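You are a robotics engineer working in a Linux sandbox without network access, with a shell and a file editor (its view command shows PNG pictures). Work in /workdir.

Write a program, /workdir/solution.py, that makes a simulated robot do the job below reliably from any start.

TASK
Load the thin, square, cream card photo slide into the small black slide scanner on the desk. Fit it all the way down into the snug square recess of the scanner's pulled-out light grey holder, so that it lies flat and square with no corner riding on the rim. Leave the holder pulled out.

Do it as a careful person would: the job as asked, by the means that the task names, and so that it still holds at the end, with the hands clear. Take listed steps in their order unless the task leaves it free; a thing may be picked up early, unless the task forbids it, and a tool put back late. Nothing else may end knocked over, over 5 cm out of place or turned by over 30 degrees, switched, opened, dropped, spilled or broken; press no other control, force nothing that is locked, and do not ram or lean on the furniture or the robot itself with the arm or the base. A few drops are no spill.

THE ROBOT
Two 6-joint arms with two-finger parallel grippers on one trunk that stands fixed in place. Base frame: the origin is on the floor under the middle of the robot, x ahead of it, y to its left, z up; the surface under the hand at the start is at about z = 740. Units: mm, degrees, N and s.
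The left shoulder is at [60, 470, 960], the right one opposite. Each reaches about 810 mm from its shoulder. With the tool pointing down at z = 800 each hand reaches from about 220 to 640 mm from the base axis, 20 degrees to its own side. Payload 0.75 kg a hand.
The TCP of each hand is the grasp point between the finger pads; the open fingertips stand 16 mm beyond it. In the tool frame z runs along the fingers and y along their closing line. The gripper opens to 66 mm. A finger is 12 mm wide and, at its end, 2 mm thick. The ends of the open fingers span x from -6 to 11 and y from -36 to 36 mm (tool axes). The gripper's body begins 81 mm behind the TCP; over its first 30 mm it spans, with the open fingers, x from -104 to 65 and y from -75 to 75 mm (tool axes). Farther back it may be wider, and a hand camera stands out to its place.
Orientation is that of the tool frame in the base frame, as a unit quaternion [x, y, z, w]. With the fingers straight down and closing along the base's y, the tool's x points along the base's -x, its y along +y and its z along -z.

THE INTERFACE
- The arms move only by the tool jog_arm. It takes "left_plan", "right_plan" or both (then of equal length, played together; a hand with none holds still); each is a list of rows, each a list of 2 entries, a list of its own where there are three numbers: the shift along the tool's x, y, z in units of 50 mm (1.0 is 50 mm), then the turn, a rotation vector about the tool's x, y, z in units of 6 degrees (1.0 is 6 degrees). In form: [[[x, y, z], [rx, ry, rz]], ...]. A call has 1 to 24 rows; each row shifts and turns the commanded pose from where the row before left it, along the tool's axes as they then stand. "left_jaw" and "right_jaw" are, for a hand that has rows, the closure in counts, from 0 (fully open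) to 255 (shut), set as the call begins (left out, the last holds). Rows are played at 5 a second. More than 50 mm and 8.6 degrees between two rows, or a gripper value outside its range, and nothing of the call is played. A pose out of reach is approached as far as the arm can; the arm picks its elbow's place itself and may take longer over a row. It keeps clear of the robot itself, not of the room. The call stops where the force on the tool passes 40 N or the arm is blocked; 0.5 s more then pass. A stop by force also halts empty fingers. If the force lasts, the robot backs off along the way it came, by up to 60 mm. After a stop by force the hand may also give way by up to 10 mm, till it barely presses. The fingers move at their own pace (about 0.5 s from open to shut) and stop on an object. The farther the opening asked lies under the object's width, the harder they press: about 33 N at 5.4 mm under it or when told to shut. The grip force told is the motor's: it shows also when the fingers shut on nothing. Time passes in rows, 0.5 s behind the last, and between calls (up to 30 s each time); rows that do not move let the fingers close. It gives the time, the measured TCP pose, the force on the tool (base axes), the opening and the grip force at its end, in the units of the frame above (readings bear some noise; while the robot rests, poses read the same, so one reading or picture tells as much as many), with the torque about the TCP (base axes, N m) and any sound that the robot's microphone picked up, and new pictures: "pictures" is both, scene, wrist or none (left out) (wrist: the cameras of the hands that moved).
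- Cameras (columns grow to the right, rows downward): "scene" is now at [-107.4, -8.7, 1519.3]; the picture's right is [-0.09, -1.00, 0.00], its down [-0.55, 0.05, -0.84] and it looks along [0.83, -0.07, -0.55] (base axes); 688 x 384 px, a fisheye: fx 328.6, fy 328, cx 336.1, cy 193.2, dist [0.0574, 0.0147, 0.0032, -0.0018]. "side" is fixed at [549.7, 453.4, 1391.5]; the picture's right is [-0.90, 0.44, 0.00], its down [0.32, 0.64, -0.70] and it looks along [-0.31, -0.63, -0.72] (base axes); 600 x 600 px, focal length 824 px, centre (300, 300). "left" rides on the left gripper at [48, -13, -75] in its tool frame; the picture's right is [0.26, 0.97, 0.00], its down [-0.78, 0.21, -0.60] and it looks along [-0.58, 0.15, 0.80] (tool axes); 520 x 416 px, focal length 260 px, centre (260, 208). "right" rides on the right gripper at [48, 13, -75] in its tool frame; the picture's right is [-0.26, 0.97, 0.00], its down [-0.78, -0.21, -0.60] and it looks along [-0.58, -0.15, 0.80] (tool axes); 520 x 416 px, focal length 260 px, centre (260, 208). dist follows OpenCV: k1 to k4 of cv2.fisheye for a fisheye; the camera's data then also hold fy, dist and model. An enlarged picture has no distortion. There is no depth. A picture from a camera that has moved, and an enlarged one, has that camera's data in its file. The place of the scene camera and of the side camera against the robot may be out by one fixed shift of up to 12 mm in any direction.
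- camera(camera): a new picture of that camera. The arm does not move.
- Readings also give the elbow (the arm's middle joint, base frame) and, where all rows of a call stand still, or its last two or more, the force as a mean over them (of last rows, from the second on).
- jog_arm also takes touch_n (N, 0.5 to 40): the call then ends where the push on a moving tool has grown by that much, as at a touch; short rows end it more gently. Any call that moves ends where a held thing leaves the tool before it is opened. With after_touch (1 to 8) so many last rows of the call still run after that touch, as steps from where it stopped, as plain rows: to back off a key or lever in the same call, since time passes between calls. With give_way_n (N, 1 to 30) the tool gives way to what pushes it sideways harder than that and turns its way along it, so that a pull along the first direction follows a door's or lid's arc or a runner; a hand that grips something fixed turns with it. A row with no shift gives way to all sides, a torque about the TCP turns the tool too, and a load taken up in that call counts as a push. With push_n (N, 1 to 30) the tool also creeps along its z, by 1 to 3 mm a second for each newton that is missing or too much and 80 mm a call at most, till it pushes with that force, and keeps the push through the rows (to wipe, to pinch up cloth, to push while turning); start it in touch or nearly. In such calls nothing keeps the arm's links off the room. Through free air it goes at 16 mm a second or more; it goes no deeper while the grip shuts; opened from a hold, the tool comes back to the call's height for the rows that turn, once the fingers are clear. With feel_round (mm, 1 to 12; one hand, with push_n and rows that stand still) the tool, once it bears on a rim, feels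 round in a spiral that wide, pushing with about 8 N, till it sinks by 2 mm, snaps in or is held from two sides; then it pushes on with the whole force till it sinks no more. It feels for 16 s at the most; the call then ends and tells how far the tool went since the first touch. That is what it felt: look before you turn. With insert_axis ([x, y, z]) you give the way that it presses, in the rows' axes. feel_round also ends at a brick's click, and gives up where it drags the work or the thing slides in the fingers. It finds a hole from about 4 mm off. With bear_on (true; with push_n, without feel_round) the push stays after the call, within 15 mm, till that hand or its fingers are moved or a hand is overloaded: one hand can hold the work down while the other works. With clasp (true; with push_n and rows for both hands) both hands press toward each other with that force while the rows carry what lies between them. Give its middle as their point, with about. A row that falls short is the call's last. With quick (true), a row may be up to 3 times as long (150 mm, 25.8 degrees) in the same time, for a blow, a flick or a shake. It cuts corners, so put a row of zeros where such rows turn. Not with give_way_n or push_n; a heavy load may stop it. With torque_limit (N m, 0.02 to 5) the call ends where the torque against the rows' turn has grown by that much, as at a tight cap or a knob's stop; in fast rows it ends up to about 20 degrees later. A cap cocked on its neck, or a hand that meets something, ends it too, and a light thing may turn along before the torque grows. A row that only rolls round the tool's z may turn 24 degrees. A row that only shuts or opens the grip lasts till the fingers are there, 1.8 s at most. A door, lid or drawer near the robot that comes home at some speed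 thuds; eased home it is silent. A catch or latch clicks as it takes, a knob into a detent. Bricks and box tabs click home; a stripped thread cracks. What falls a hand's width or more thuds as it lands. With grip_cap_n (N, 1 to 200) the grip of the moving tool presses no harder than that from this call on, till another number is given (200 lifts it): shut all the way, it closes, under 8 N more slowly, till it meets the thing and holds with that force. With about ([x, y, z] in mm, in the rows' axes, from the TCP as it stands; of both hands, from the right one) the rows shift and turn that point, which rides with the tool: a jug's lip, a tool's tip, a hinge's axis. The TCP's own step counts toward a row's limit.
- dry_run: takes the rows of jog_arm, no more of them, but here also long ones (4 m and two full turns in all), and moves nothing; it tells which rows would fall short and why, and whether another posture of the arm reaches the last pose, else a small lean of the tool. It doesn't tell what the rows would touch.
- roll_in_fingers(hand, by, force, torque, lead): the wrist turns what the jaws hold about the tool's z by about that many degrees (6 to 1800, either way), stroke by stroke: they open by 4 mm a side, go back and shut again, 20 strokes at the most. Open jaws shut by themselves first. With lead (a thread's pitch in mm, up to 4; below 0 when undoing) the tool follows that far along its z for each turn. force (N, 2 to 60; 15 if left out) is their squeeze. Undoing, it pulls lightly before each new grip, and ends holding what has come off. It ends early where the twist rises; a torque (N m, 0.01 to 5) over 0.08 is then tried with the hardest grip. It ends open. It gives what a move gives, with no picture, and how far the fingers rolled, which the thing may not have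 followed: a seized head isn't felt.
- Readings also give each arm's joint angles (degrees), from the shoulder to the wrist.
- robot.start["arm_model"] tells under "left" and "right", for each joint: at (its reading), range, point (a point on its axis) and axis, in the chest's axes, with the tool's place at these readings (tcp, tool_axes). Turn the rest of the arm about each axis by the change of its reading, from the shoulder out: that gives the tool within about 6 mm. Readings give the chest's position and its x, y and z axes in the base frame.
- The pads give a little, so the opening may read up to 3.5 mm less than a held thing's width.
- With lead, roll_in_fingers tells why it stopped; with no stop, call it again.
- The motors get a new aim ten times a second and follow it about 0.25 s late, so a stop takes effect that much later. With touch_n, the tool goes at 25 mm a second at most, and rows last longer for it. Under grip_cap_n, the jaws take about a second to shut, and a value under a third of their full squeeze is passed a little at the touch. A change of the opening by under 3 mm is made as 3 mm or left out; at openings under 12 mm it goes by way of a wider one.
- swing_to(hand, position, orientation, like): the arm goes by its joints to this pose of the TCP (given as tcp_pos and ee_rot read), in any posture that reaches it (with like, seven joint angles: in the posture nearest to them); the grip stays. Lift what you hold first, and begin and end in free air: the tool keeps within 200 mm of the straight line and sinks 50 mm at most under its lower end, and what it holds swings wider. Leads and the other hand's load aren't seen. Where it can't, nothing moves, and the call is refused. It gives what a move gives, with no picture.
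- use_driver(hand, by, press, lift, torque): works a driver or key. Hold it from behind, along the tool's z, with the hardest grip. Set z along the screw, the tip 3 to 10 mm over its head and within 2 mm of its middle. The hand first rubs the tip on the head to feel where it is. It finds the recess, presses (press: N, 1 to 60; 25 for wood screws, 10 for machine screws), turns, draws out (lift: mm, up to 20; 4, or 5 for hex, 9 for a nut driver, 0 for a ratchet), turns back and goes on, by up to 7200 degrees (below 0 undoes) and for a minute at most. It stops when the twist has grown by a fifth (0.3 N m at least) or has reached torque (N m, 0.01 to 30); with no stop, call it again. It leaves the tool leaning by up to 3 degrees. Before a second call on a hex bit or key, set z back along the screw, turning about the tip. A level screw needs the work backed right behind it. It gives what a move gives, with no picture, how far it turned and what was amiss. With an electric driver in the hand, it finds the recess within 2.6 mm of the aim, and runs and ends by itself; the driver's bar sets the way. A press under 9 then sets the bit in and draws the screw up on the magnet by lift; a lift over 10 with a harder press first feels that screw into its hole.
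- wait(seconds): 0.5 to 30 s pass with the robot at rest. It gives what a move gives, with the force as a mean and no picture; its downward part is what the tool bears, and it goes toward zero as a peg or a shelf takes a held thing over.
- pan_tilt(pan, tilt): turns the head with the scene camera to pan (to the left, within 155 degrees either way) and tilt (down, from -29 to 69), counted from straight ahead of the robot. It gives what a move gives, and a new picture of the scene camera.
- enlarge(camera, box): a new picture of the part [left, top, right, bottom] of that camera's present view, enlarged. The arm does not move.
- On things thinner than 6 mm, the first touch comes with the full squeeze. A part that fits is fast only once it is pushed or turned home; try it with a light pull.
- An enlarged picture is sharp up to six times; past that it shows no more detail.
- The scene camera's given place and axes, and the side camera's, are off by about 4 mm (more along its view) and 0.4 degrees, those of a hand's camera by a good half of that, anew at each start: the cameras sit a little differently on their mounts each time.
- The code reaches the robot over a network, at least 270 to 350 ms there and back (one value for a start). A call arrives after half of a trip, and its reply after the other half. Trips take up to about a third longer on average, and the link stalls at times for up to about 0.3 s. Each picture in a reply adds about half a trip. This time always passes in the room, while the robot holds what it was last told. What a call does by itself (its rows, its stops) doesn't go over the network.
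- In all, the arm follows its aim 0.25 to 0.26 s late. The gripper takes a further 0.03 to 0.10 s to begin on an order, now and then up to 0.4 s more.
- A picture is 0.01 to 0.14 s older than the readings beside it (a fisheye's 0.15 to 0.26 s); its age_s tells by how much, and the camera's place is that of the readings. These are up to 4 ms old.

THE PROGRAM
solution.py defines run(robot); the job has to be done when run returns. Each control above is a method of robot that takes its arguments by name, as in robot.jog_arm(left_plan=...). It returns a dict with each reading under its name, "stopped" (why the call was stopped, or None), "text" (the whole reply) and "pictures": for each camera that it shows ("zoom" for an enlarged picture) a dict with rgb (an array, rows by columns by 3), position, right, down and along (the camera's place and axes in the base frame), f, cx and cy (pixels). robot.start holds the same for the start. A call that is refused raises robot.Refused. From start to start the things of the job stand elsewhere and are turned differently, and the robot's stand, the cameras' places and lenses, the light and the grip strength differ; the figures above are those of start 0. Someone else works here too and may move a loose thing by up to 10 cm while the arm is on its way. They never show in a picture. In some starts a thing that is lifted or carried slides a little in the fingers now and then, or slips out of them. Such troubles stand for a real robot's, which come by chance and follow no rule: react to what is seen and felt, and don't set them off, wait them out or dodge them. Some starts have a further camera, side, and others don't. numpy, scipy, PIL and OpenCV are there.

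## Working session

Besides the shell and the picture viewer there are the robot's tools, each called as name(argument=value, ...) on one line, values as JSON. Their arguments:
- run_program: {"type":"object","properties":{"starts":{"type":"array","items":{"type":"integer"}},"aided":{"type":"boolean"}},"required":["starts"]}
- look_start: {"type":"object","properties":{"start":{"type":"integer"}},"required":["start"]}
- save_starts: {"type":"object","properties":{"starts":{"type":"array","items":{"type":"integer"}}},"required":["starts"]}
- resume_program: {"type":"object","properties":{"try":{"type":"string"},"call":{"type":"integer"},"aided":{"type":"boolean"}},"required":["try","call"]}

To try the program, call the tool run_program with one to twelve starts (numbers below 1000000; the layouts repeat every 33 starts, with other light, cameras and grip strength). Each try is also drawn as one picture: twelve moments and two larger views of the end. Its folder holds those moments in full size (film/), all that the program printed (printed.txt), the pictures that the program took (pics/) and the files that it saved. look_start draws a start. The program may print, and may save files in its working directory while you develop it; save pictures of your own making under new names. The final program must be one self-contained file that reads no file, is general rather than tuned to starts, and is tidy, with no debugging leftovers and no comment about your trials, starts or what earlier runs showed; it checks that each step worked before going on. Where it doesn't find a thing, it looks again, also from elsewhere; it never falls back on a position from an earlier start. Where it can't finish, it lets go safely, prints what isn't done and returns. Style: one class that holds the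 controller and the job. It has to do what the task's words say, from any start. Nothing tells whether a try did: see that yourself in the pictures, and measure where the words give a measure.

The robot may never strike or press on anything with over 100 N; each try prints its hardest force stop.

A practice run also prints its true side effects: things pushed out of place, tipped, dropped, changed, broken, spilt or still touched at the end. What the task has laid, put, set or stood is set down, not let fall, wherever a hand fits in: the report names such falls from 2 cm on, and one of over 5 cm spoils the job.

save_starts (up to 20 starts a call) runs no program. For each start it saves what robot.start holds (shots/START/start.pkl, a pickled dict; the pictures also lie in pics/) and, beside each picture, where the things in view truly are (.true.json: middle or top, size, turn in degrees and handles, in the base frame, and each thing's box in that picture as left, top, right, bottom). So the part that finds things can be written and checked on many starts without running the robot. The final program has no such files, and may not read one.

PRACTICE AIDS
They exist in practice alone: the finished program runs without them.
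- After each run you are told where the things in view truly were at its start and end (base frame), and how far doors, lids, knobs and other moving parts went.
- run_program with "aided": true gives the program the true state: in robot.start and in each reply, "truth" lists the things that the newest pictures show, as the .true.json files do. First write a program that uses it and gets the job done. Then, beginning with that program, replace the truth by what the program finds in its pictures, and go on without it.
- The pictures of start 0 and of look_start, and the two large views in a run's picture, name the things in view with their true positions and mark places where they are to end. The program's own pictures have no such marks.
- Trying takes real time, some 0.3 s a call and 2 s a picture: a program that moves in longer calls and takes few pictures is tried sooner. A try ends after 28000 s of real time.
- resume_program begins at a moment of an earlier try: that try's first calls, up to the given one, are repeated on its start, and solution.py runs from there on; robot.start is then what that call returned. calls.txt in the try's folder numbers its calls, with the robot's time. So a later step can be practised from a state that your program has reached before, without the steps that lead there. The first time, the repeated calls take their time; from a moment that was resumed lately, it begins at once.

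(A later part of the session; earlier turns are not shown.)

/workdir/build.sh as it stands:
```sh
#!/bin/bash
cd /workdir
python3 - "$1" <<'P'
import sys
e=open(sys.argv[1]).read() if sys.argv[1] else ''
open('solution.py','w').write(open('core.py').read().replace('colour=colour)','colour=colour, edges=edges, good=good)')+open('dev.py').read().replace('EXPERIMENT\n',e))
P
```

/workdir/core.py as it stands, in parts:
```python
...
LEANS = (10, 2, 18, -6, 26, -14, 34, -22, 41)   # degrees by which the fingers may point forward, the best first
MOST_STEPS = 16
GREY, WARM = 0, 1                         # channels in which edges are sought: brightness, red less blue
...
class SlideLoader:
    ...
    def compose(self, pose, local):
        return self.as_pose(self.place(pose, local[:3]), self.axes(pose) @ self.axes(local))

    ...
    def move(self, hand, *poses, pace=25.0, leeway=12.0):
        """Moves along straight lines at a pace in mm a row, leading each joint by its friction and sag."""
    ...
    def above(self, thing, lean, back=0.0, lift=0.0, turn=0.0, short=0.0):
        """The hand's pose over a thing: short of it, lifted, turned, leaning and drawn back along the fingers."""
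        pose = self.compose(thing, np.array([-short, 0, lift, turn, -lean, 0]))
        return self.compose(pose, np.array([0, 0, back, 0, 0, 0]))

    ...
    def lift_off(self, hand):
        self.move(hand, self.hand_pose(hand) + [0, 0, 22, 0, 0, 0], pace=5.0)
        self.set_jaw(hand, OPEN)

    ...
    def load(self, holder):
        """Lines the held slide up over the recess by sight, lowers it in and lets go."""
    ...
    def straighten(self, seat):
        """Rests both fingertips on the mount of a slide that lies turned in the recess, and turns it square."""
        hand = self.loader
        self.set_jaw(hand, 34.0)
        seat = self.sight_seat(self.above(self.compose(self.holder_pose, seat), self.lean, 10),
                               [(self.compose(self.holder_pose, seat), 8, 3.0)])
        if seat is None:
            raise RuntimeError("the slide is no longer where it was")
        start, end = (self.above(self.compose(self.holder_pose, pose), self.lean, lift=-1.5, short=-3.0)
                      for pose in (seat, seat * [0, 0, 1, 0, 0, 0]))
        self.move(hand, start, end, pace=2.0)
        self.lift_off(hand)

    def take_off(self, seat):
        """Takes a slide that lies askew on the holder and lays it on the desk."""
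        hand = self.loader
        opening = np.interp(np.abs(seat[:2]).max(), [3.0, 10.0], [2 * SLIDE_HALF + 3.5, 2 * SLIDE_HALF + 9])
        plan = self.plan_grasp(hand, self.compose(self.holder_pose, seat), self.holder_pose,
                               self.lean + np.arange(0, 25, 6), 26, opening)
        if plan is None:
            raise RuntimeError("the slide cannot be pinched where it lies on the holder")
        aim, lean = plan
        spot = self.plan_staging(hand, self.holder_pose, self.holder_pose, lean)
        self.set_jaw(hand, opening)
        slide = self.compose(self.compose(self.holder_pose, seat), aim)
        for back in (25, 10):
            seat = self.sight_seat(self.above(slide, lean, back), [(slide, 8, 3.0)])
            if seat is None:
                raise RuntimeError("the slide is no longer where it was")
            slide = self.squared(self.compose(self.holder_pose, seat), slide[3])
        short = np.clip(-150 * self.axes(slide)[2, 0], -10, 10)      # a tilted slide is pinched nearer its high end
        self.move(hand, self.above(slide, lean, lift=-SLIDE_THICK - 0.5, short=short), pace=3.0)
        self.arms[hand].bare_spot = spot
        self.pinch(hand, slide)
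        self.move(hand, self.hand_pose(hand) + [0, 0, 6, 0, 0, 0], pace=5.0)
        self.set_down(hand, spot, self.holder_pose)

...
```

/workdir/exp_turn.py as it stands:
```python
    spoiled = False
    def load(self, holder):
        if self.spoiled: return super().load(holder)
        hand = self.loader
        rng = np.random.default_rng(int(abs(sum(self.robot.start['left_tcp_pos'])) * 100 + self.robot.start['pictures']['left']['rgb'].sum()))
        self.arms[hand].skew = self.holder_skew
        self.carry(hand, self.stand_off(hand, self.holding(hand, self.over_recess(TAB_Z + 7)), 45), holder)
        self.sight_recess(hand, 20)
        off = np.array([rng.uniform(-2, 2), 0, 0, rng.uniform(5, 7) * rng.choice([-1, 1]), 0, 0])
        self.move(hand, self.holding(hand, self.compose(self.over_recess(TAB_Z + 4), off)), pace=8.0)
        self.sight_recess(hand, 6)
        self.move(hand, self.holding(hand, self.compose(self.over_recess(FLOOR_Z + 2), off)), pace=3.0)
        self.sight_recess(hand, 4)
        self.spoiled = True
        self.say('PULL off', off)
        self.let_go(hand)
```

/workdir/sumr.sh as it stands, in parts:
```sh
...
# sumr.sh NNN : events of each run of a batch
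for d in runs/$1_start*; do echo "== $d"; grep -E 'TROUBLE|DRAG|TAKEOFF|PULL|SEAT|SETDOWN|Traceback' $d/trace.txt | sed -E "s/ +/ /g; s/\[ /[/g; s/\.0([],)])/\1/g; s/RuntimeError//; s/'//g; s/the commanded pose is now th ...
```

```bash
cd /workdir && for s in 132 133 149; do echo == $s; grep -n 'PULL off' runs/034_start$s/trace.txt; awk '/PULL off/{f=1} f' runs/034_start$s/trace.txt | grep -E 'SEAT|move|TAKEOFF|jaw|PULL' | sed -E 's/ +/ /g; s/\[ /[/g; s/\.0([],)])/\1/g' | cut -c1-170 | head -26; done
```

```text
== 132
95:  99.3 PULL off [0.6 0.  0.  5.2 0.  0. ]
 99.3 PULL off [0.6 0. 0. 5.2 0. 0. ]
 102.2 jaw 53.5 51.8 0.0 ([482, 99, 765], -174, 0, [763, 766])
 104.5 move l [479.8 97.2 789.5 8.1 -11.7 0.1] err [-0.5 -1.8 0.8 -0.1 0. -0.2] elbow 71
 106.5 jaw 66.0 66.0 0.0 ([481, 99, 765], -174, 0, [763, 766])
 108.4 move l [438.8 95.9 803.8 2.7 -12. 0. ] err [-0.7 -1.6 -3.1 -0.1 0.3 0.1] elbow 80
 108.4 SEAT [-0. -0.4 3.7 5.2 1. 0.2] pushed -0.8 ([481, 99, 765], -174, 0, [763, 766])
 108.4 TAKEOFF straighten [-0. -0.4 3.7 5.2 1. 0.2]
 111.7 jaw 34.0 33.0 0.1 ([481, 99, 765], -174, 0, [763, 766])
 113.8 move l [476. 97.9 776.6 8. -11. 0.2] err [-0.8 -0.3 0. -0.1 -0.1 0.1] elbow 72
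 113.8 SEAT [1.5 -0.5 2.8 5.3 1.2 0.1] pushed -1.8 ([481, 99, 765], -174, 0, [763, 766])
 118.7 move l [479.9 97.3 765.6 2.9 -12. 0. ] err [0.6 -0.2 3.8 0.2 -0.3 -0. ] elbow 73
 121.2 move l [480.5 97.1 791.4 3.1 -12.3 -0. ] err [-1. 0.4 0. 0.1 0.1 -0. ] elbow 73
 123.2 jaw 66.0 66.0 0.0 ([485, 99, 765], -174, 0, [763, 766])
 125.2 move l [438.6 95.2 803.4 2.9 -12. 0. ] err [-0.9 -0.2 -0.3 0.3 -0.1 -0. ] elbow 81
 125.2 SEAT [1.3 -0.7 3.3 5.3 1.7 0.3] pushed 1.0 ([485, 99, 765], -174, 0, [763, 766])
 125.2 TAKEOFF straighten [1.3 -0.7 3.3 5.3 1.7 0.3]
 128.4 jaw 34.0 33.0 0.1 ([485, 99, 765], -174, 0, [763, 766])
 130.5 move l [479.2 97.9 776.2 8.1 -10.3 0.3] err [-1.2 0.6 -0. -0.1 -0. 0.1] elbow 71
 130.5 SEAT [1.6 -0.8 2.8 5.2 1.4 0.1] pushed 1.8 ([485, 99, 765], -174, 0, [763, 766])
 135.5 move l [483.5 97.8 765.6 2.8 -12. -0. ] err [0.5 -1.9 3.8 0.4 -0.3 -0. ] elbow 72
 137.8 move l [484. 95.9 791.4 3.2 -12.3 -0. ] err [0.1 0.2 2.1 0.1 0.1 -0. ] elbow 71
 139.8 jaw 66.0 66.0 0.1 ([487, 99, 765], -174, 0, [763, 766])
 141.8 move l [442.2 95.8 803.3 2.8 -12. -0. ] err [0. -0.8 -1.2 0.1 -0.1 0.1] elbow 80
 141.8 SEAT [1.6 -0.9 3.1 5.4 1.7 0.6] pushed 2.5 ([487, 99, 765], -174, 0, [763, 766])
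 141.8 TAKEOFF straighten [1.6 -0.9 3.1 5.4 1.7 0.6]
 145.1 jaw 34.0 33.0 0.0 ([487, 99, 765], -174, 0, [763, 766])
== 133
97: 109.5 PULL off [0.7 0.  0.  5.6 0.  0. ]
 109.5 PULL off [0.7 0. 0. 5.6 0. 0. ]
 112.2 jaw 53.5 53.2 0.1 ([481, 101, 765], -174, 0, [763, 766])
 114.6 move l [481.7 90.4 795.7 1.4 -12.4 -0.7] err [1.4 -0.7 1.7 -0. -0.4 -0.5] elbow 70
 116.7 jaw 66.0 66.0 0.1 ([481, 101, 765], -174, 0, [763, 766])
 118.8 move l [439.4 94.1 806.4 -4.2 -12. 0. ] err [0.9 -0.1 -0.9 0. -0.2 -0.2] elbow 81
 118.8 SEAT [-0.3 -0.1 3.8 6.1 1.2 0.3] pushed 1.5 ([481, 101, 765], -174, 0, [763, 766])
 118.8 TAKEOFF straighten [-0.3 -0.1 3.8 6.1 1.2 0.3]
 121.6 jaw 34.0 34.0 0.1 ([481, 101, 765], -174, 0, [763, 766])
 123.5 move l [476.7 89.1 779. 1.1 -10.8 0.3] err [-1.6 -0.7 -0.4 -0.3 -0.1 -0. ] elbow 69
 123.5 SEAT [1.4 -0.2 2.6 6. 1.3 0.3] pushed 0.4 ([481, 101, 765], -174, 0, [763, 766])
 128.9 move l [481. 92.5 767.8 -4.8 -12. 0. ] err [1.7 -2.4 3.3 -0.2 -0.6 -0.4] elbow 71
 131.4 move l [482.7 90. 793.1 -5. -12.6 -0.4] err [1.4 -0.8 0.8 -0.1 -0.4 -0.2] elbow 71
 133.5 jaw 66.0 66.0 0.0 ([485, 101, 765], -175, 0, [763, 766])
 135.6 move l [439.8 95.9 805.8 -4.8 -12. 0. ] err [0.4 -0.1 0.5 -0.2 -0.3 0.1] elbow 82
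 135.6 SEAT [1.1 0.1 3.2 6. 1.9 0.3] pushed 3.3 ([485, 101, 765], -175, 0, [763, 766])
 135.6 TAKEOFF straighten [1.1 0.1 3.2 6. 1.9 0.3]
 138.4 jaw 34.0 34.0 0.0 ([485, 101, 765], -175, 0, [763, 766])
 140.5 move l [479.9 89.1 778.3 1. -10.1 0.3] err [-0.2 -0.4 -0.9 0.2 -0.1 -0.2] elbow 68
 140.5 SEAT [1.5 -0.2 2.6 6.1 1.4 0.4] pushed 3.9 ([485, 101, 765], -175, 0, [763, 766])
 145.5 move l [484.5 92.6 768. -4.8 -12. -0. ] err [0.6 -2.2 3.1 0. -0.3 -0.2] elbow 70
 147.8 move l [485.1 90.4 793.1 -4.8 -12.3 -0.2] err [1.7 -0.2 0.4 -0. 0. 0.1] elbow 69
 149.9 jaw 66.0 66.0 0.0 ([489, 102, 765], -175, 0, [763, 766])
 152.0 move l [443.3 96. 806. -4.8 -12. -0. ] err [0.9 -0.2 0.6 0.1 -0.5 -0. ] elbow 81
 152.0 SEAT [1.1 0.2 3.2 6. 1.8 0.4] pushed 6.9 ([489, 102, 765], -175, 0, [763, 766])
 152.0 PULL 0.0 -6.92428832092447
 154.5 move l [422.4 94.6 795.4 -5. -12. -0. ] err [1.6 -0.8 1.1 0.1 -0.3 0.1] elbow 85
== 149
93:  99.0 PULL off [-1.1  0.   0.  -5.9  0.   0. ]
 99.0 PULL off [-1.1 0. 0. -5.9 0. 0. ]
 101.5 jaw 53.5 52.1 0.1 ([268, 338, 765], 129, 0, [763, 766])
 103.8 move l [264.8 338.1 788.6 44.3 -11.6 -0.6] err [0.4 -1. -0.4 -0.3 0.1 -0.2] elbow 146
 105.8 jaw 66.0 66.1 0.1 ([268, 338, 765], 129, 0, [763, 766])
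 107.7 move l [239.1 310.5 801.9 49.5 -12. 0. ] err [0.7 0.7 -0. -0.2 0.2 -0.3] elbow 144
 107.7 SEAT [-2.2 -0.4 3.6 -5.6 2.2 0.2] pushed -0.2 ([268, 338, 765], 129, 0, [763, 766])
 107.7 TAKEOFF straighten [-2.2 -0.4 3.6 -5.6 2.2 0.2]
 110.3 jaw 34.0 34.3 0.1 ([268, 338, 765], 129, 0, [763, 766])
 112.2 move l [258.3 337.2 774.6 43.8 -9.8 0.2] err [-0.8 -1.2 0.4 -0.1 -0.1 0. ] elbow 146
 112.2 SEAT [-1.8 -0.1 2.9 -5.5 1.8 0.3] pushed 2.0 ([268, 338, 765], 129, 0, [763, 766])
 117.5 move l [266.7 341.9 764. 49.7 -12. 0. ] err [2. -0.8 1.1 -0.2 0.1 -0.4] elbow 145
 119.7 move l [268.7 341.1 787.2 49.6 -11.9 -0.4] err [-0.6 -1.9 -0.4 -0.3 0.1 -0.2] elbow 145
 121.8 jaw 66.0 66.1 0.0 ([271, 340, 765], 130, 0, [763, 766])
 123.7 move l [240. 310.4 801.7 49.7 -12. 0. ] err [-0.2 -1.5 0.5 0.2 0.2 -0.1] elbow 143
 123.7 SEAT [-2. -1.3 3.4 -5.1 2.1 0.3] pushed 3.4 ([271, 340, 765], 130, 0, [763, 766])
 123.7 TAKEOFF straighten [-2. -1.3 3.4 -5.1 2.1 0.3]
 126.3 jaw 34.0 33.9 0.1 ([271, 340, 765], 130, 0, [763, 766])
 128.3 move l [261.4 339.4 774.4 44.4 -9.9 0.3] err [-0.6 0.1 1.8 -0. 0. -0.3] elbow 146
 128.3 SEAT [-1.7 -0.9 2.9 -5. 1.7 0.3] pushed 5.4 ([271, 340, 765], 130, 0, [763, 766])
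 133.4 move l [269.3 344.2 764.4 49.8 -12. 0. ] err [1.8 -1.1 1.3 0.2 -0.2 -0.5] elbow 145
 135.6 move l [271. 343.1 787.7 50. -12.2 -0.5] err [-0.8 -1.2 0.9 0.3 0.1 -0.2] elbow 145
 137.6 jaw 66.0 66.1 0.1 ([274, 341, 765], 131, 0, [763, 766])
 139.5 move l [242.6 312.7 802.1 49.8 -12. 0. ] err [-1.9 -0.8 -0.4 0.1 0. -0. ] elbow 143
 139.5 SEAT [-2. -2. 3.4 -4.5 2.1 0.4] pushed 6.3 ([274, 341, 765], 131, 0, [763, 766])
 139.5 PULL 0.0 -6.344303987710607
 150.3 move l [240.2 315.9 800. 49.6 -12. -0. ] err [-0.2 0. 0.2 0. -0. -0.2] elbow 144
```

```bash
cd /workdir && python3 - <<'P'
s=open('core.py').read()
old=s[s.index("        start, end = (self.above(self.compose(self.holder_pose, pose), self.lean, lift=-1.5"):s.index("    def take_off(self, seat):")]
new='''        slide = self.compose(self.holder_pose, seat)
        turn = -seat[3] - 4.0 * np.sign(seat[3])                     # the wrist's play takes up the first degrees
        self.move(hand, self.above(slide, self.lean, lift=3.0, short=-3.0), self.above(slide, self.lean, lift=-1.5, short=1.5),
                  self.above(slide, self.lean, lift=-1.5, turn=turn, short=1.5), pace=2.0)
        self.lift_off(hand)

'''
s=s.replace(old,new).replace("MOST_STEPS = 16","MOST_STEPS = 7")
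open('core.py','w').write(s)
P
./build.sh exp_turn.py; python3 -c "import solution"; grep -n "def straighten" -A16 core.py
```

```text
1046:    def straighten(self, seat):
1047-        """Rests both fingertips on the mount of a slide that lies turned in the recess, and turns it square."""
1048-        hand = self.loader
1049-        self.set_jaw(hand, 34.0)
1050-        seat = self.sight_seat(self.above(self.compose(self.holder_pose, seat), self.lean, 10),
1051-                               [(self.compose(self.holder_pose, seat), 8, 3.0)])
1052-        if seat is None:
1053-            raise RuntimeError("the slide is no longer where it was")
1054-        slide = self.compose(self.holder_pose, seat)
1055-        turn = -seat[3] - 4.0 * np.sign(seat[3])                     # the wrist's play takes up the first degrees
1056-        self.move(hand, self.above(slide, self.lean, lift=3.0, short=-3.0), self.above(slide, self.lean, lift=-1.5, short=1.5),
1057-                  self.above(slide, self.lean, lift=-1.5, turn=turn, short=1.5), pace=2.0)
1058-        self.lift_off(hand)
1059-
1060-    def take_off(self, seat):
1061-        """Takes a slide that lies askew on the holder and lays it on the desk."""
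1062-        hand = self.loader
```

run_program(starts=[132,133,134,149], aided=true)

```text
start 132: the program ran to its end; ended at 185 s after 100 calls; force stops 0; side effects: none; picture: runs/035_start132/film.png
truly, at the start (base frame, mm): beach slide middle [343.0, -118.0, 741.0], turned 150.0 degrees; slide scanner holder well top [480.0, 100.0, 762.0], turned -90.0 degrees; slide scanner holder middle [462.0, 100.0, 764.0], slid to 85.0 (shut 0.0, open 85.0); wireless memory key middle [430.0, 218.0, 747.0], turned -90.0 degrees; slide scanner power button middle [570.0, 130.0, 851.0], slid to -0.0 (shut 0.0, open 3.0); slide scanner scan button middle [570.0, 70.0, 851.0], slid to -0.0 (shut 0.0, open 3.0); slide scanner middle [575.0, 100.0, 795.0], turned -90.0 degrees; slide scanner cord middle [711.0, 191.0, 784.0]
truly, at the end (base frame, mm): beach slide middle [482.0, 101.0, 765.0], turned -176.0 degrees; slide scanner holder well top [483.0, 99.0, 762.0], turned -90.0 degrees; wireless memory key middle [430.0, 218.0, 747.0], turned -90.0 degrees; slide scanner power button middle [570.0, 129.0, 851.0], slid to -0.0 (shut 0.0, open 3.0); slide scanner holder middle [465.0, 99.0, 764.0], slid to 82.1 (shut 0.0, open 85.0); slide scanner scan button middle [570.0, 69.0, 851.0], slid to -0.0 (shut 0.0, open 3.0); slide scanner middle [575.0, 99.0, 795.0], turned -90.0 degrees
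truly, parts that move: slide scanner holder slides from 0 (shut) to 85 (open) mm: 85 at the start, 81.9 to 85 on the way, 82.1 at the end; slide scanner power button slides from 0 (shut) to 3 (open) mm: -0 at the start, -0 to -0 on the way, -0 at the end; slide scanner scan button slides from 0 (shut) to 3 (open) mm: -0 at the start, -0 to -0 on the way, -0 at the end
Trouble: the slide is no longer where it was
Not done: the slide is not seated in the pulled-out holder.

start 133: the program ran to its end; ended at 282 s after 157 calls; force stops 1, the hardest at 40 N; side effects: none; picture: runs/035_start133/film.png
truly, at the start (base frame, mm): beach slide middle [461.0, -54.0, 741.0], turned 169.0 degrees; slide scanner holder well top [480.0, 100.0, 762.0], turned -90.0 degrees; slide scanner scan button middle [570.0, 70.0, 851.0], slid to -0.0 (shut 0.0, open 3.0); slide scanner power button middle [570.0, 130.0, 851.0], slid to -0.0 (shut 0.0, open 3.0); slide scanner holder middle [462.0, 100.0, 764.0], slid to 85.0 (shut 0.0, open 85.0); wireless memory key middle [354.0, 300.0, 747.0], turned -90.0 degrees; slide scanner middle [575.0, 100.0, 795.0], turned -90.0 degrees
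truly, at the end (base frame, mm): beach slide middle [382.0, 97.0, 741.0], turned 177.0 degrees; slide scanner holder well top [484.0, 100.0, 762.0], turned -90.0 degrees; wireless memory key middle [354.0, 300.0, 747.0], turned -90.0 degrees; slide scanner power button middle [570.0, 130.0, 851.0], slid to -0.0 (shut 0.0, open 3.0); slide scanner holder middle [466.0, 100.0, 764.0], slid to 81.2 (shut 0.0, open 85.0); slide scanner scan button middle [570.0, 70.0, 851.0], slid to -0.0 (shut 0.0, open 3.0); slide scanner middle [575.0, 100.0, 795.0], turned -90.0 degrees
truly, parts that move: slide scanner scan button slides from 0 (shut) to 3 (open) mm: -0 at the start, -0 to -0 on the way, -0 at the end; slide scanner power button slides from 0 (shut) to 3 (open) mm: -0 at the start, -0 to -0 on the way, -0 at the end; slide scanner holder slides from 0 (shut) to 85 (open) mm: 85 at the start, 80.7 to 85 on the way, 81.2 at the end
Trouble: stopped in row 6 (right hand): the held thing left the tool; the commanded pose is now the measured one
Trouble: stopped in row 2 (left hand): the force on the tool passed its limit at 40 N (the readings are from after the stop); the commanded pose is now the measured one
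Trouble: stopped in row 8 (left hand): the held thing left the tool; the commanded pose is now the measured one
Trouble: stopped in row 6 (left hand): the held thing left the tool; the commanded pose is now the measured one
Not done: the slide is not seated in the pulled-out holder.

start 134: the program ran to its end; ended at 240 s after 131 calls; force stops 0; side effects: none; picture: runs/035_start134/film.png
truly, at the start (base frame, mm): beach slide middle [233.0, -129.0, 741.0], turned -126.0 degrees; slide scanner holder well top [380.0, 100.0, 762.0], turned -90.0 degrees; slide scanner power button middle [470.0, 130.0, 851.0], slid to -0.0 (shut 0.0, open 3.0); slide scanner scan button middle [470.0, 70.0, 851.0], slid to -0.0 (shut 0.0, open 3.0); slide scanner holder middle [362.0, 100.0, 764.0], slid to 85.0 (shut 0.0, open 85.0); slide scanner middle [475.0, 100.0, 795.0], turned -90.0 degrees; wireless memory key middle [330.0, 198.0, 747.0], turned -90.0 degrees; slide scanner cord middle [611.0, 192.0, 784.0]
truly, at the end (base frame, mm): beach slide middle [265.0, 97.0, 741.0], turned -90.0 degrees; slide scanner holder well top [380.0, 100.0, 762.0], turned -90.0 degrees; wireless memory key middle [330.0, 198.0, 747.0], turned -90.0 degrees; slide scanner power button middle [470.0, 130.0, 851.0], slid to -0.0 (shut 0.0, open 3.0); slide scanner scan button middle [470.0, 70.0, 851.0], slid to -0.0 (shut 0.0, open 3.0); slide scanner holder middle [362.0, 100.0, 764.0], slid to 84.9 (shut 0.0, open 85.0); slide scanner middle [475.0, 100.0, 795.0], turned -90.0 degrees; slide scanner cord middle [611.0, 191.0, 784.0]; slide scanner plug middle [670.0, 250.0, 753.0], turned -90.0 degrees
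truly, parts that move: slide scanner power button slides from 0 (shut) to 3 (open) mm: -0 at the start, -0 to -0 on the way, -0 at the end; slide scanner scan button slides from 0 (shut) to 3 (open) mm: -0 at the start, -0 to -0 on the way, -0 at the end; slide scanner holder slides from 0 (shut) to 85 (open) mm: 85 at the start, 84.9 to 85 on the way, 84.9 at the end
Trouble: the slide is no longer where it was
Trouble: stopped in row 13 (left hand): the held thing left the tool; the commanded pose is now the measured one
Trouble: stopped in row 12 (left hand): the held thing left the tool; the commanded pose is now the measured one
Trouble: the slide is no longer where it was
Not done: the slide is not seated in the pulled-out holder.

start 149: the program ran to its end; ended at 385 s after 254 calls; force stops 1, the hardest at 40 N; side effects: scanner tipped; scanner was pushed out of place; scanner plug was pushed out of place; scanner cord was pushed out of place; picture: runs/035_start149/film.png
truly, at the start (base frame, mm): beach slide middle [256.0, 57.0, 741.0], turned 118.0 degrees; slide scanner holder well top [269.0, 339.0, 762.0], turned -45.0 degrees; slide scanner power button middle [311.0, 424.0, 851.0], slid to -0.0 (shut 0.0, open 3.0); slide scanner scan button middle [354.0, 382.0, 851.0], slid to -0.0 (shut 0.0, open 3.0); slide scanner middle [336.0, 407.0, 795.0], turned -45.0 degrees; slide scanner cord middle [367.0, 567.0, 784.0]; slide scanner holder middle [256.0, 327.0, 764.0], slid to 85.0 (shut 0.0, open 85.0); slide scanner plug middle [368.0, 651.0, 753.0], turned -45.0 degrees
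truly, at the end (base frame, mm): beach slide middle [326.0, 109.0, 741.0], turned 29.0 degrees; slide scanner holder well top [374.0, 122.0, 795.0], turned -134.0 degrees; slide scanner cord middle [211.0, 347.0, 786.0]; slide scanner middle [298.0, 187.0, 795.0], turned -134.0 degrees; slide scanner scan button middle [252.0, 153.0, 825.0], slid to -0.0 (shut 0.0, open 3.0); slide scanner power button middle [252.0, 153.0, 765.0], slid to -0.0 (shut 0.0, open 3.0); slide scanner holder middle [382.0, 106.0, 795.0], slid to 84.3 (shut 0.0, open 85.0)
truly, parts that move: slide scanner power button slides from 0 (shut) to 3 (open) mm: -0 at the start, -0 to -0 on the way, -0 at the end; slide scanner scan button slides from 0 (shut) to 3 (open) mm: -0 at the start, -0 to -0 on the way, -0 at the end; slide scanner holder slides from 0 (shut) to 85 (open) mm: 85 at the start, 73.9 to 85 on the way, 84.3 at the end
Trouble: the holder is not where it was
Trouble: the right hand cannot reach [ 303. -609.  828.   51.  -12.   -0.]
Trouble: the scanner's holder was not found
Trouble: stopped in row 20 (left hand): the force on the tool passed its limit at 40 N (the readings are from after the stop); the commanded pose is now the measured one
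Trouble: the scanner's holder was not found
Not done: the slide is not seated in the pulled-out holder.
```

```bash
cd /workdir && sed -E 's/ +/ /g; s/\[ /[/g; s/\.0([],)])/\1/g; s/ d\[[^]]*\]//' runs/035_start149/trace.txt | grep -vE 'locate|spot|plan_grasp|HELD' | awk '/PULL off/{f=1} f' | cut -c1-175 | head -60
```

```text
 81.5 PULL off [-1.1 0. 0. -5.9 0. 0. ]
 84.1 jaw 53.5 52.8 0.1 ([269, 339, 766], 131, 0, [764, 767])
 86.3 move l [263.6 338.7 788.9 43.2 -11.3 -0.7] err [-0. -1.1 -1.3 -0.5 0.3 0.2] elbow 146
 88.4 jaw 66.0 54.2 0.1 ([286, 355, 782], 135, 7, [777, 788])
 90.2 move l [239.1 310.7 802.4 49.6 -12. -0. ] err [-2.4 1.9 -2.2 -0.3 -0.1 0.4] elbow 144
 90.2 TROUBLE RuntimeError('the holder is not where it was') ['step', 'inspect', 'sight_seat', 'sight_seat'] ([262, 328, 791], 142, 11, [783, 799])
 96.6 swing l [340. 375.9 990. 0. 0. 0. ] 
 98.9 swing l [222.6 291.3 907.9 49.6 -15. 0. ] 
 101.8 swing l [340. 375.9 990. 0. 0. 0. ] 
 108.3 swing l [300. 120. 940. 0. 22. 0.] 
 111.2 swing l [509.8 273.7 907.9 -17.7 -15. 0. ] 
 114.4 swing l [300. 280. 940. 0. 22. 0.] 
 117.1 swing l [300. 440. 940. 0. 22. 0.] 
 119.4 swing l [340. 375.9 990. 0. 0. 0. ] 
 121.8 swing r [300. -20. 940. 0. 22. 0.] 
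 124.9 swing r [300. -180. 940. 0. 22. 0.] 
 127.5 swing r [300. -340. 940. 0. 22. 0.] 
 129.9 swing r [340. -376.1 990. 0. 0. 0. ] 
 131.7 swing l [320. 120. 940. 0. -0. 0.] 
 134.2 swing l [360.3 183.9 907.9 1.4 -15. -0. ] 
 136.2 swing l [320. 280. 940. 0. -0. 0.] 
 139.1 swing l [320. 440. 940. 0. -0. 0.] 
 141.5 swing l [340. 375.9 990. 0. 0. 0. ] 
 143.5 swing r [320. -20. 940. 0. -0. 0.] 
 146.4 swing r [320. -180. 940. 0. -0. 0.] 
 149.1 swing r [320. -340. 940. 0. -0. 0.] 
 151.6 swing r [340. -376.1 990. 0. 0. 0. ] 
 153.5 swing l [450. 120. 940. 0. -8. 0.] 
 156.1 swing l [450. 280. 940. 0. -8. 0.] 
 158.7 swing l [450. 440. 940. 0. -8. 0.] 
 161.2 swing l [340. 375.9 990. 0. 0. 0. ] 
 162.8 swing r [450. -180. 940. 0. -8. 0.] 
 165.5 swing r [450. -340. 940. 0. -8. 0.] 
 169.2 swing r [507. -387.5 907.9 -130.7 -15. 0. ] 
 169.2 calibrate right True [45.1 13.5 -77. ]
 169.2 TROUBLE RuntimeError('the right hand cannot reach [303. -609. 828. 51. -12. -0.]') ['step', 'find_holder', 'visit_holder', 'move', 'move'] ([333, 362, 935], 161, 62, [9
 174.0 swing r [340. -376.1 990. 0. 0. 0. ] 
 176.6 swing r [295.7 -618.1 907.9 50.6 -15. 0. ] 
 179.9 swing r [340. -376.1 990. 0. 0. 0. ] 
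 185.7 swing l [300. 120. 940. 0. 22. 0.] 
 188.5 swing l [209.5 111.6 907.9 -7.8 -15. 0. ] 
 191.1 swing l [300. 280. 940. 0. 22. 0.] 
 193.7 swing l [300. 440. 940. 0. 22. 0.] 
 196.1 swing l [340. 375.9 990. 0. 0. 0. ] 
 198.5 swing r [300. -20. 940. 0. 22. 0.] 
 201.5 swing r [300. -180. 940. 0. 22. 0.] 
 204.0 swing r [300. -340. 940. 0. 22. 0.] 
 206.6 swing r [340. -376.1 990. 0. 0. 0. ] 
 208.2 swing l [320. 120. 940. 0. -0. 0.] 
 211.7 swing l [334. 176.2 907.9 89.3 -15. 0. ] 
 215.4 swing l [365.8 176.4 907.9 10.2 -15. 0. ] 
 218.3 swing l [526.2 246. 907.9 3.4 -15. 0. ] 
 220.7 swing l [320. 280. 940. 0. -0. 0.] 
 223.4 swing l [493.3 369.8 907.9 -4.6 -15. 0. ] 
 225.6 swing l [320. 440. 940. 0. -0. 0.] 
 228.2 swing l [340. 375.9 990. 0. 0. 0. ] 
 230.3 swing r [320. -20. 940. 0. -0. 0.] 
 232.8 swing r [503.6 -86.1 907.9 -20.6 -15. 0. ] 
 235.5 swing r [320. -180. 940. 0. -0. 0.] 
 238.1 swing r [320. -340. 940. 0. -0. 0.] 
```

View /workdir/runs/035_start149/film.png

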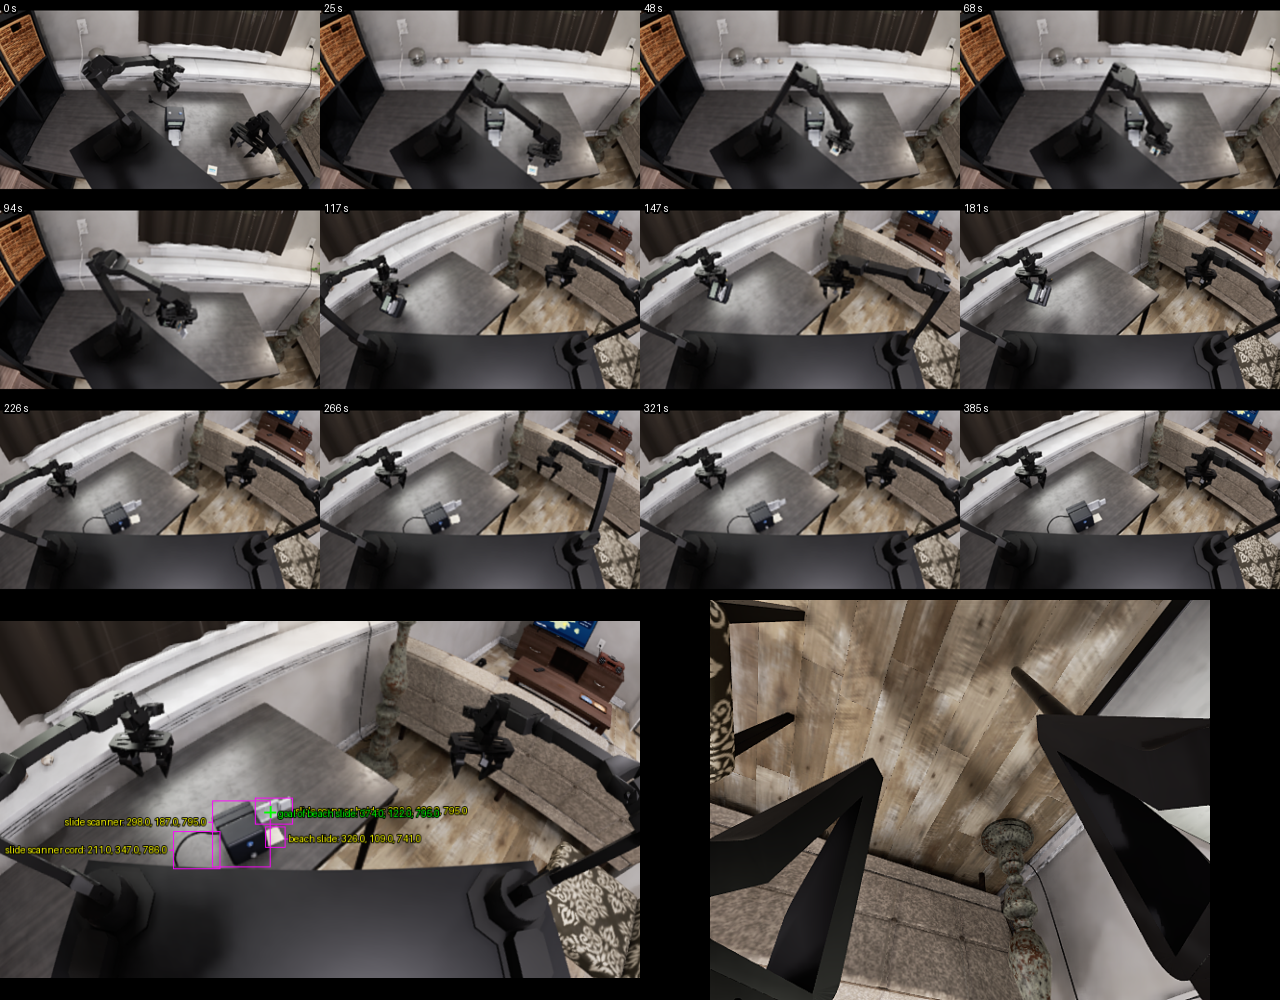

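```bash
cd /workdir && cat > an_rel.py <<'E'
import re,glob,sys
import numpy as np
rows=[];desk=[]
for d in sorted(sum([glob.glob(f'runs/{p}_start*') for p in sys.argv[1:]],[])):
    try: L=open(d+'/trace.txt').read().split('\n')
    except: continue
    for i,l in enumerate(L):
        m=re.search(r'jaw (5[34]\.\d+)\S* (\S+) (\S+) (.*)',l)
        if not m: continue
        prev=[x for x in L[max(0,i-3):i] if ' OFF ' in x]
        if not prev:
            if 'touch' in L[i-1]: desk.append(float(m[2])-float(m[1]))
            continue
        off=re.search(r'OFF \[([^\]]*)\]',prev[-1])[1].split()
        held=[x for x in L[:i] if 'HELD' in x][-1]; held=re.search(r'HELD \[([^\]]*)\]',held)[1].split()
        F=re.search(r'F (\[[^\]]*\]|None)',prev[-1])[1]
        nxt=next((x for x in L[i+1:i+4] if 'jaw 66' in x),'')
        n=re.search(r'jaw 66.0 (\S+) \S+ (.*)',nxt)
        t=lambda s: re.sub(r'\.0\b','',s).replace(' ','')
        print(d[5:].replace('_start',':'),'off',' '.join(off[:5]),'| hz',held[2],'| jaw',m[2],'|',t(m[4])[1:-1],'>',n and n[1],n and t(n[2])[1:15])
print('desk',np.round(np.percentile(desk,[0,10,50,90,100]),1),len(desk))
E
python3 an_rel.py 028 029 030 034 035
```

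```text
028:100 off 0.7 1. 2.9 0.5 0.5 | hz 0.9 | jaw 51.3 | [480,101,765],180,0,[763,766] > 66.0 [480,102,765],
028:101 off -0.4 0.8 3.1 90.2 -0.3 | hz 0.3 | jaw 51.2 | [379,101,765],-90,0,[763,766] > 65.9 [379,104,765],
028:102 off 0.1 -0.4 3.5 0.3 0. | hz -0.1 | jaw 52.5 | [480,99,765],-179,0,[763,766] > 65.9 [480,99,765],-
028:103 off 0.1 0. 3.3 0.3 -0.3 | hz 1.3 | jaw 51.2 | [430,50,765],-180,0,[764,767] > 66.0 [430,52,765],1
028:105 off 0.3 1.1 4.8 -180. -0.4 | hz 1.4 | jaw 52.5 | [480,51,765],0,0,[763,766] > 66.1 [479,51,765],0
028:106 off -0.8 -0. 3.5 -179.8 -0.1 | hz 0.9 | jaw 51.3 | [430,100,765],0,0,[764,767] > 65.9 [430,101,765],
028:107 off 1.4 0.7 3.2 -180. -0.2 | hz 1.8 | jaw 51.2 | [431,101,765],-1,0,[764,767] > 66.0 [431,102,765],
028:108 off -1.2 0.8 2.8 0.3 1. | hz 1. | jaw 51.4 | [430,51,765],-180,0,[764,767] > 65.9 [429,52,765],-
028:109 off 0.6 -1.1 2.5 -0.8 0.4 | hz 0.6 | jaw 51.1 | [432,99,765],-180,0,[763,766] > 66.0 [431,100,765],
028:110 off 0.8 1. 3.9 0.1 -0. | hz -1.1 | jaw 52.2 | [430,102,765],179,0,[763,766] > 65.9 [430,102,765],
028:111 off 0.9 -1.9 5.5 -89.8 -0.1 | hz 0.8 | jaw 52.8 | [431,48,765],90,0,[763,766] > 66.0 [430,48,765],9
028:99 off 0.3 0. 5.1 0.1 0.6 | hz 0.9 | jaw 52.6 | [480,100,765],-180,0,[763,766] > 65.9 [480,100,765],
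029:112 off 0.4 0.1 2.7 0.1 1.1 | hz 1. | jaw 50.9 | [480,100,766],-180,0,[764,768] > 65.9 [480,102,765],
029:113 off 1.1 0. 5.5 0.4 0. | hz 1.5 | jaw 52.6 | [432,50,765],-180,0,[763,766] > 65.9 [432,50,765],-
029:114 off 0.1 -0.7 3.1 -89.6 0.4 | hz 0.8 | jaw 51.2 | [431,49,765],91,0,[763,766] > 66.0 [431,49,765],9
029:115 off 0.2 -0.2 2.6 179.5 -0.8 | hz 1.1 | jaw 51.0 | [430,50,765],0,0,[764,767] > 66.0 [431,52,765],-
029:116 off 1.6 -1.8 4.6 -89.4 0.1 | hz 1.1 | jaw 52.5 | [271,340,765],136,0,[763,766] > 65.9 [271,340,765],
029:117 off 1.2 0.7 3.1 -89.6 0.2 | hz 1.1 | jaw 50.9 | [431,51,765],90,0,[763,766] > 65.9 [431,52,765],9
029:118 off -0.5 1. 3.4 90.1 -0.2 | hz 1.2 | jaw 51.9 | [431,51,765],-89,0,[763,766] > 65.9 [429,51,765],-
029:119 off 0.6 0.9 3.3 -89.7 0.4 | hz 1.1 | jaw 51.1 | [430,101,765],90,0,[763,766] > 66.0 [430,102,765],
029:120 off 1.6 0.7 3. -89.5 0.4 | hz 0.9 | jaw 51.4 | [432,51,766],91,0,[765,768] > 66.0 [432,52,765],9
029:121 off 0.3 0.2 3.1 -179.4 -0.6 | hz 1. | jaw 51.0 | [431,51,766],0,0,[764,767] > 65.9 [431,52,765],0
030:122 off 1. -1.2 3. 0.5 0.6 | hz 0.9 | jaw 51.2 | [431,49,765],-179,0,[763,766] > 66.0 [431,49,765],-
030:123 off -0.3 -0. 3.8 -89.7 0.5 | hz 1.4 | jaw 51.5 | [479,50,765],90,0,[764,767] > 66.0 [479,51,765],9
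030:124 off -1. 0.4 3.3 -179.6 -0.3 | hz 1.3 | jaw 50.8 | [480,50,765],0,0,[763,766] > 66.1 [479,53,765],-
030:125 off -0.3 1. 3.8 -180. -0.7 | hz 0.9 | jaw 51.4 | [429,51,765],0,0,[763,766] > 65.9 [429,52,765],-
030:126 off -0.3 0.5 3.2 90. -0.7 | hz 1.3 | jaw 51.0 | [269,340,765],-45,0,[763,766] > 66.0 [269,340,765],
030:127 off -1.4 0.8 3.9 0.3 0.9 | hz 1.4 | jaw 51.9 | [429,51,765],-180,0,[763,766] > 65.9 [428,52,765],1
030:128 off -2.3 -1.4 5.8 -180. -0.6 | hz 0.8 | jaw 53.0 | [529,49,765],0,0,[763,766] > 65.9 [528,49,765],0
030:129 off 0.1 0.4 2.8 0.3 0.8 | hz 1.1 | jaw 51.1 | [430,51,765],-180,0,[763,766] > 66.0 [430,52,765],-
030:130 off 0.5 0.9 3.3 179.9 -0.8 | hz 0.8 | jaw 51.2 | [430,51,765],0,0,[764,767] > 65.9 [429,53,765],-
030:131 off 1.1 0.3 2.6 90.4 -0.5 | hz 1.3 | jaw 51.2 | [431,51,765],-90,0,[763,766] > 66.0 [430,52,765],-
034:132 off 1.3 -0.8 4. 5.3 0.5 | hz 1.5 | jaw 51.8 | [482,99,765],-174,0,[763,766] > 66.0 [481,99,765],-
034:133 off 1.2 0.5 5.7 5.6 0.1 | hz 2.2 | jaw 53.2 | [481,101,765],-174,0,[763,766] > 66.0 [481,101,765],
034:134 off -2.1 0.3 4. 83.8 -0.6 | hz 1.4 | jaw 52.1 | [378,101,765],-96,0,[764,767] > 66.1 [378,102,765],
034:135 off 2.3 0.1 5.1 6.6 -0. | hz 1. | jaw 52.5 | [483,100,765],-173,0,[763,766] > 66.0 [483,100,765],
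034:149 off -1.9 -0.3 4.8 -95.4 0.2 | hz 1.3 | jaw 52.1 | [268,338,765],129,0,[763,766] > 66.1 [268,338,765],
035:132 off 0. -1.5 5. 5.5 0.9 | hz 1.7 | jaw 53.5 | [479,101,765],-176,0,[763,766] > 66.0 [479,101,765],
035:133 off 0.4 -3. 7.9 4.2 0.9 | hz 1.6 | jaw 53.2 | [483,98,768],-174,5,[763,772] > 66.0 [482,98,768],-
035:149 off -2. 1.5 4.9 -95.7 0.5 | hz 1.1 | jaw 52.8 | [269,339,766],131,0,[764,767] > 54.2 [286,355,782],
desk [-0.4 -0.4 -0.3  0.   1.7] 40
```

```bash
cd /workdir && cat showlog.py | head -40; grep -nE '^ +(7[0-9]|8[0-9]|90)\.[0-9]' runs/035_start149/trace.txt | sed -E 's/ +/ /g; s/\[ /[/g; s/\.0([],)])/\1/g; s/ d\[[^]]*\]//' | cut -c1-190
```

```text
import pickle,sys,numpy as np,cv2
from PIL import Image,ImageDraw
L=[e for e in pickle.load(open(sys.argv[1]+'/log.pkl','rb')) if e['kind']=='view']
idx=[int(a) for a in sys.argv[2].split(',')] if len(sys.argv)>2 and sys.argv[2]!='all' else range(len(L))
cols=int(sys.argv[3]) if len(sys.argv)>3 else 3; sc=float(sys.argv[4]) if len(sys.argv)>4 else 1
w,h=int(520*sc),int(416*sc)
W=Image.new('RGB',(w*cols,h*((len(idx)+cols-1)//cols)))
for k,i in enumerate(idx):
    e=L[i]; v=e['view']; im=v.rgb.copy()
    cs,_=cv2.findContours(v.hidden,cv2.RETR_LIST,cv2.CHAIN_APPROX_SIMPLE); cv2.drawContours(im,cs,-1,(0,0,255),1)
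    for u,good in e.get('fits',[]):
        for p,g in zip(u,good): cv2.circle(im,(int(round(p[0])),int(round(p[1]))),1,(0,255,0) if g else (255,0,0),-1)
    im=Image.fromarray(im).resize((w,h),Image.LANCZOS); ImageDraw.Draw(im).text((3,3),f"{i} {e['tag']}",fill=(255,255,0))
    W.paste(im,((k%cols)*w,(k//cols)*h))
W.save('pics/a.png'); print(len(L),[e['tag'] for e in L])
60: 70.7 jaw 0 49.0 14.9 ([287, 194, 742], 100, 0, [740, 743])
61: 72.3 move l [286. 195.7 750.2 14.9 -12.1 -0.3] err [-0.8 0.7 -0.1 -0. 0.2 0.3] elbow 124
62: 72.3 [17] locate slide [283.6 196.1 752.2 -75.7 -0.1 -0.2] seen 0.82 sup 0.92 1.00 hand [0.3 1.1 -2.1 90.6 -12.1 0.1]
63: 72.3 HELD [-0.6 0.3 2.3 -90.6 -0.2 -12.1]
64: 76.7 move l [254.4 332.5 776. 50. -12.1 0.1] err [0.9 -1.3 0.2 0.1 -0. -0.1] elbow 145
65: 76.7 [18] locate slide [253.9 330.4 777.9 -40.2 0.7 0.3] seen 0.82 sup 0.96 1.00 hand [0.2 0.8 -1.7 90.4 -11.7 -0.6]
66: 76.7 HELD [-0.4 0.2 1.8 -90.4 0.6 -11.7]
67: 76.7 [18] locate holder [263.3 339.9 762.5 49.3 -0. -0.1] seen 0.44 sup 1.00 1.00 hand [-12.5 0.6 13.7 0.8 -12. 0.2] skew [1.3 0.6]
68: 76.7 OFF [-13.3 0.9 15.4 -89.5 0.8 0.3] F [6.53, -8.23, -8.26] ([259, 331, 776], 136, 3, [774, 779])
69: 79.1 move l [263.2 339.4 774.7 43.8 -11.7 -0.6] err [0.9 -0.2 -0.1 -0.1 -0.1 -0.2] elbow 146
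70: 79.1 [19] locate slide [262.6 338.6 776. -46.4 0. 0.2] seen 0.82 sup 1.00 1.00 hand [0.2 0.6 -1.4 90.2 -11.4 -0.7]
71: 79.1 HELD [-0.3 0.2 1.5 -90.2 0.7 -11.4]
72: 79.1 [19] locate holder [263.6 339.3 762.9 49.6 0.2 0. ] seen 0.30 sup 0.98 1.00 hand [-0.7 0. 11.7 -5.9 -11.8 -0.7] skew [1.4 0.5]
73: 79.1 OFF [-1.3 0.3 13.1 -96.1 0. 0.4] F [6.57, -7.92, -8.06] ([267, 339, 775], 129, 2, [772, 777])
74: 81.5 move l [263.6 338.7 766.7 44. -11.4 -0.7] err [-0.5 0.8 0.1 -0.3 -0.1 0.2] elbow 147
75: 81.5 [20] locate slide [261.5 339.3 768.2 -46.2 0.6 0.1] seen 0.82 sup 1.00 1.00 hand [0.3 0.2 -1.1 90. -11.2 -1. ]
76: 81.5 HELD [-0. 0.3 1.1 -90. 1. -11.2]
77: 81.5 [20] locate holder [264. 339.9 763.2 49.6 -0.2 0. ] seen 0.49 sup 1.00 1.00 hand [-1.8 1.2 3.8 -5.8 -11.2 -0.5] skew [1.3 0.5]
78: 81.5 OFF [-2. 1.5 4.9 -95.7 0.5 -0. ] F [-1.43, -0.29, 6.7] ([266, 339, 767], 129, 2, [765, 770])
79: 81.5 PULL off [-1.1 0. 0. -5.9 0. 0. ]
80: 84.1 jaw 53.5 52.8 0.1 ([269, 339, 766], 131, 0, [764, 767])
81: 86.3 move l [263.6 338.7 788.9 43.2 -11.3 -0.7] err [-0. -1.1 -1.3 -0.5 0.3 0.2] elbow 146
82: 88.4 jaw 66.0 54.2 0.1 ([286, 355, 782], 135, 7, [777, 788])
83: 90.2 move l [239.1 310.7 802.4 49.6 -12. -0. ] err [-2.4 1.9 -2.2 -0.3 -0.1 0.4] elbow 144
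84: 90.2 [21] locate slide [260.5 345.5 772.6 -28.7 -0.9 0.5] seen 1.00 sup 0.64 0.71 hand [-5.3 -40.8 27.8 77.7 -11.4 1.2]
85: 90.2 [21] locate holder None
86: 90.2 TROUBLE RuntimeError('the holder is not where it was') ['step', 'inspect', 'sight_seat', 'sight_seat'] ([262, 328, 791], 142, 11, [783, 799])
```

```bash
cd /workdir && python3 showlog.py runs/035_start149 20,21 2 1.3 >/dev/null; sed -n '40,52p' runs/035_start149/calls.txt | cut -c1-220
```

```text
40 65.5 s jog_arm
41 65.8 s enlarge
42 68.3 s jog_arm
43 70.7 s jog_arm
44 72.3 s jog_arm
45 72.6 s enlarge
46 76.7 s jog_arm
47 77.0 s enlarge
48 79.1 s jog_arm
49 79.4 s enlarge
50 81.5 s jog_arm
51 81.8 s enlarge
52 84.1 s jog_arm
```

View /workdir/pics/a.png

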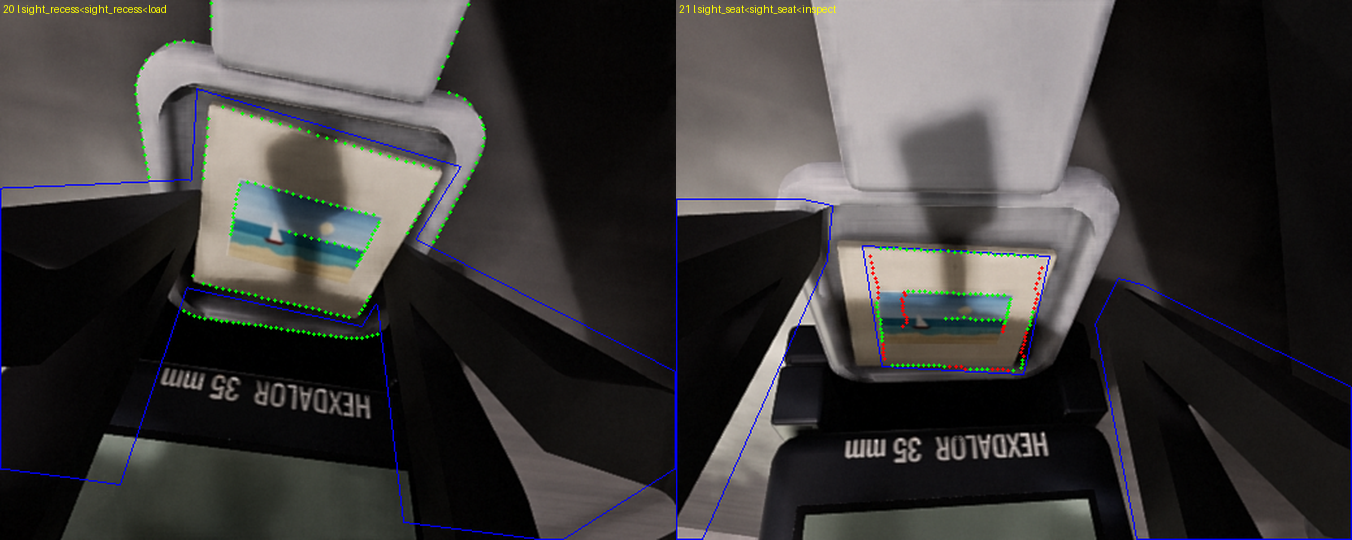

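```bash
cd /workdir && python3 showlog.py runs/035_start149 22,23 2 1.2 | cut -c1-100; python3 - <<'P'
import pickle
L=pickle.load(open('/workdir/runs/035_start149/log.pkl','rb'))
for i in range(19,28):
    e=L[i]; v=e['view']; print(i,e['tag'][:30],getattr(v,'opening',None),v.pose.round(0),[(t['name'][-8:],t['centre'],t.get('tilt')) for t in e['truth'] or [] if 'button' not in t['name']][:3])
P
ls runs/035_start149/film | head -20
```

```text
107 ['l calibrate<calibrate<visit_holder', 'l wide visit_holder<find_holder<step', 'l visit_holder<f
00_0s.png
01_25s.png
02_48s.png
03_68s.png
04_94s.png
05_117s.png
06_147s.png
07_181s.png
08_226s.png
09_266s.png
10_321s.png
11_385s.pngTraceback (most recent call last):
  File "<stdin>", line 4, in <module>
KeyError: 'centre'
```

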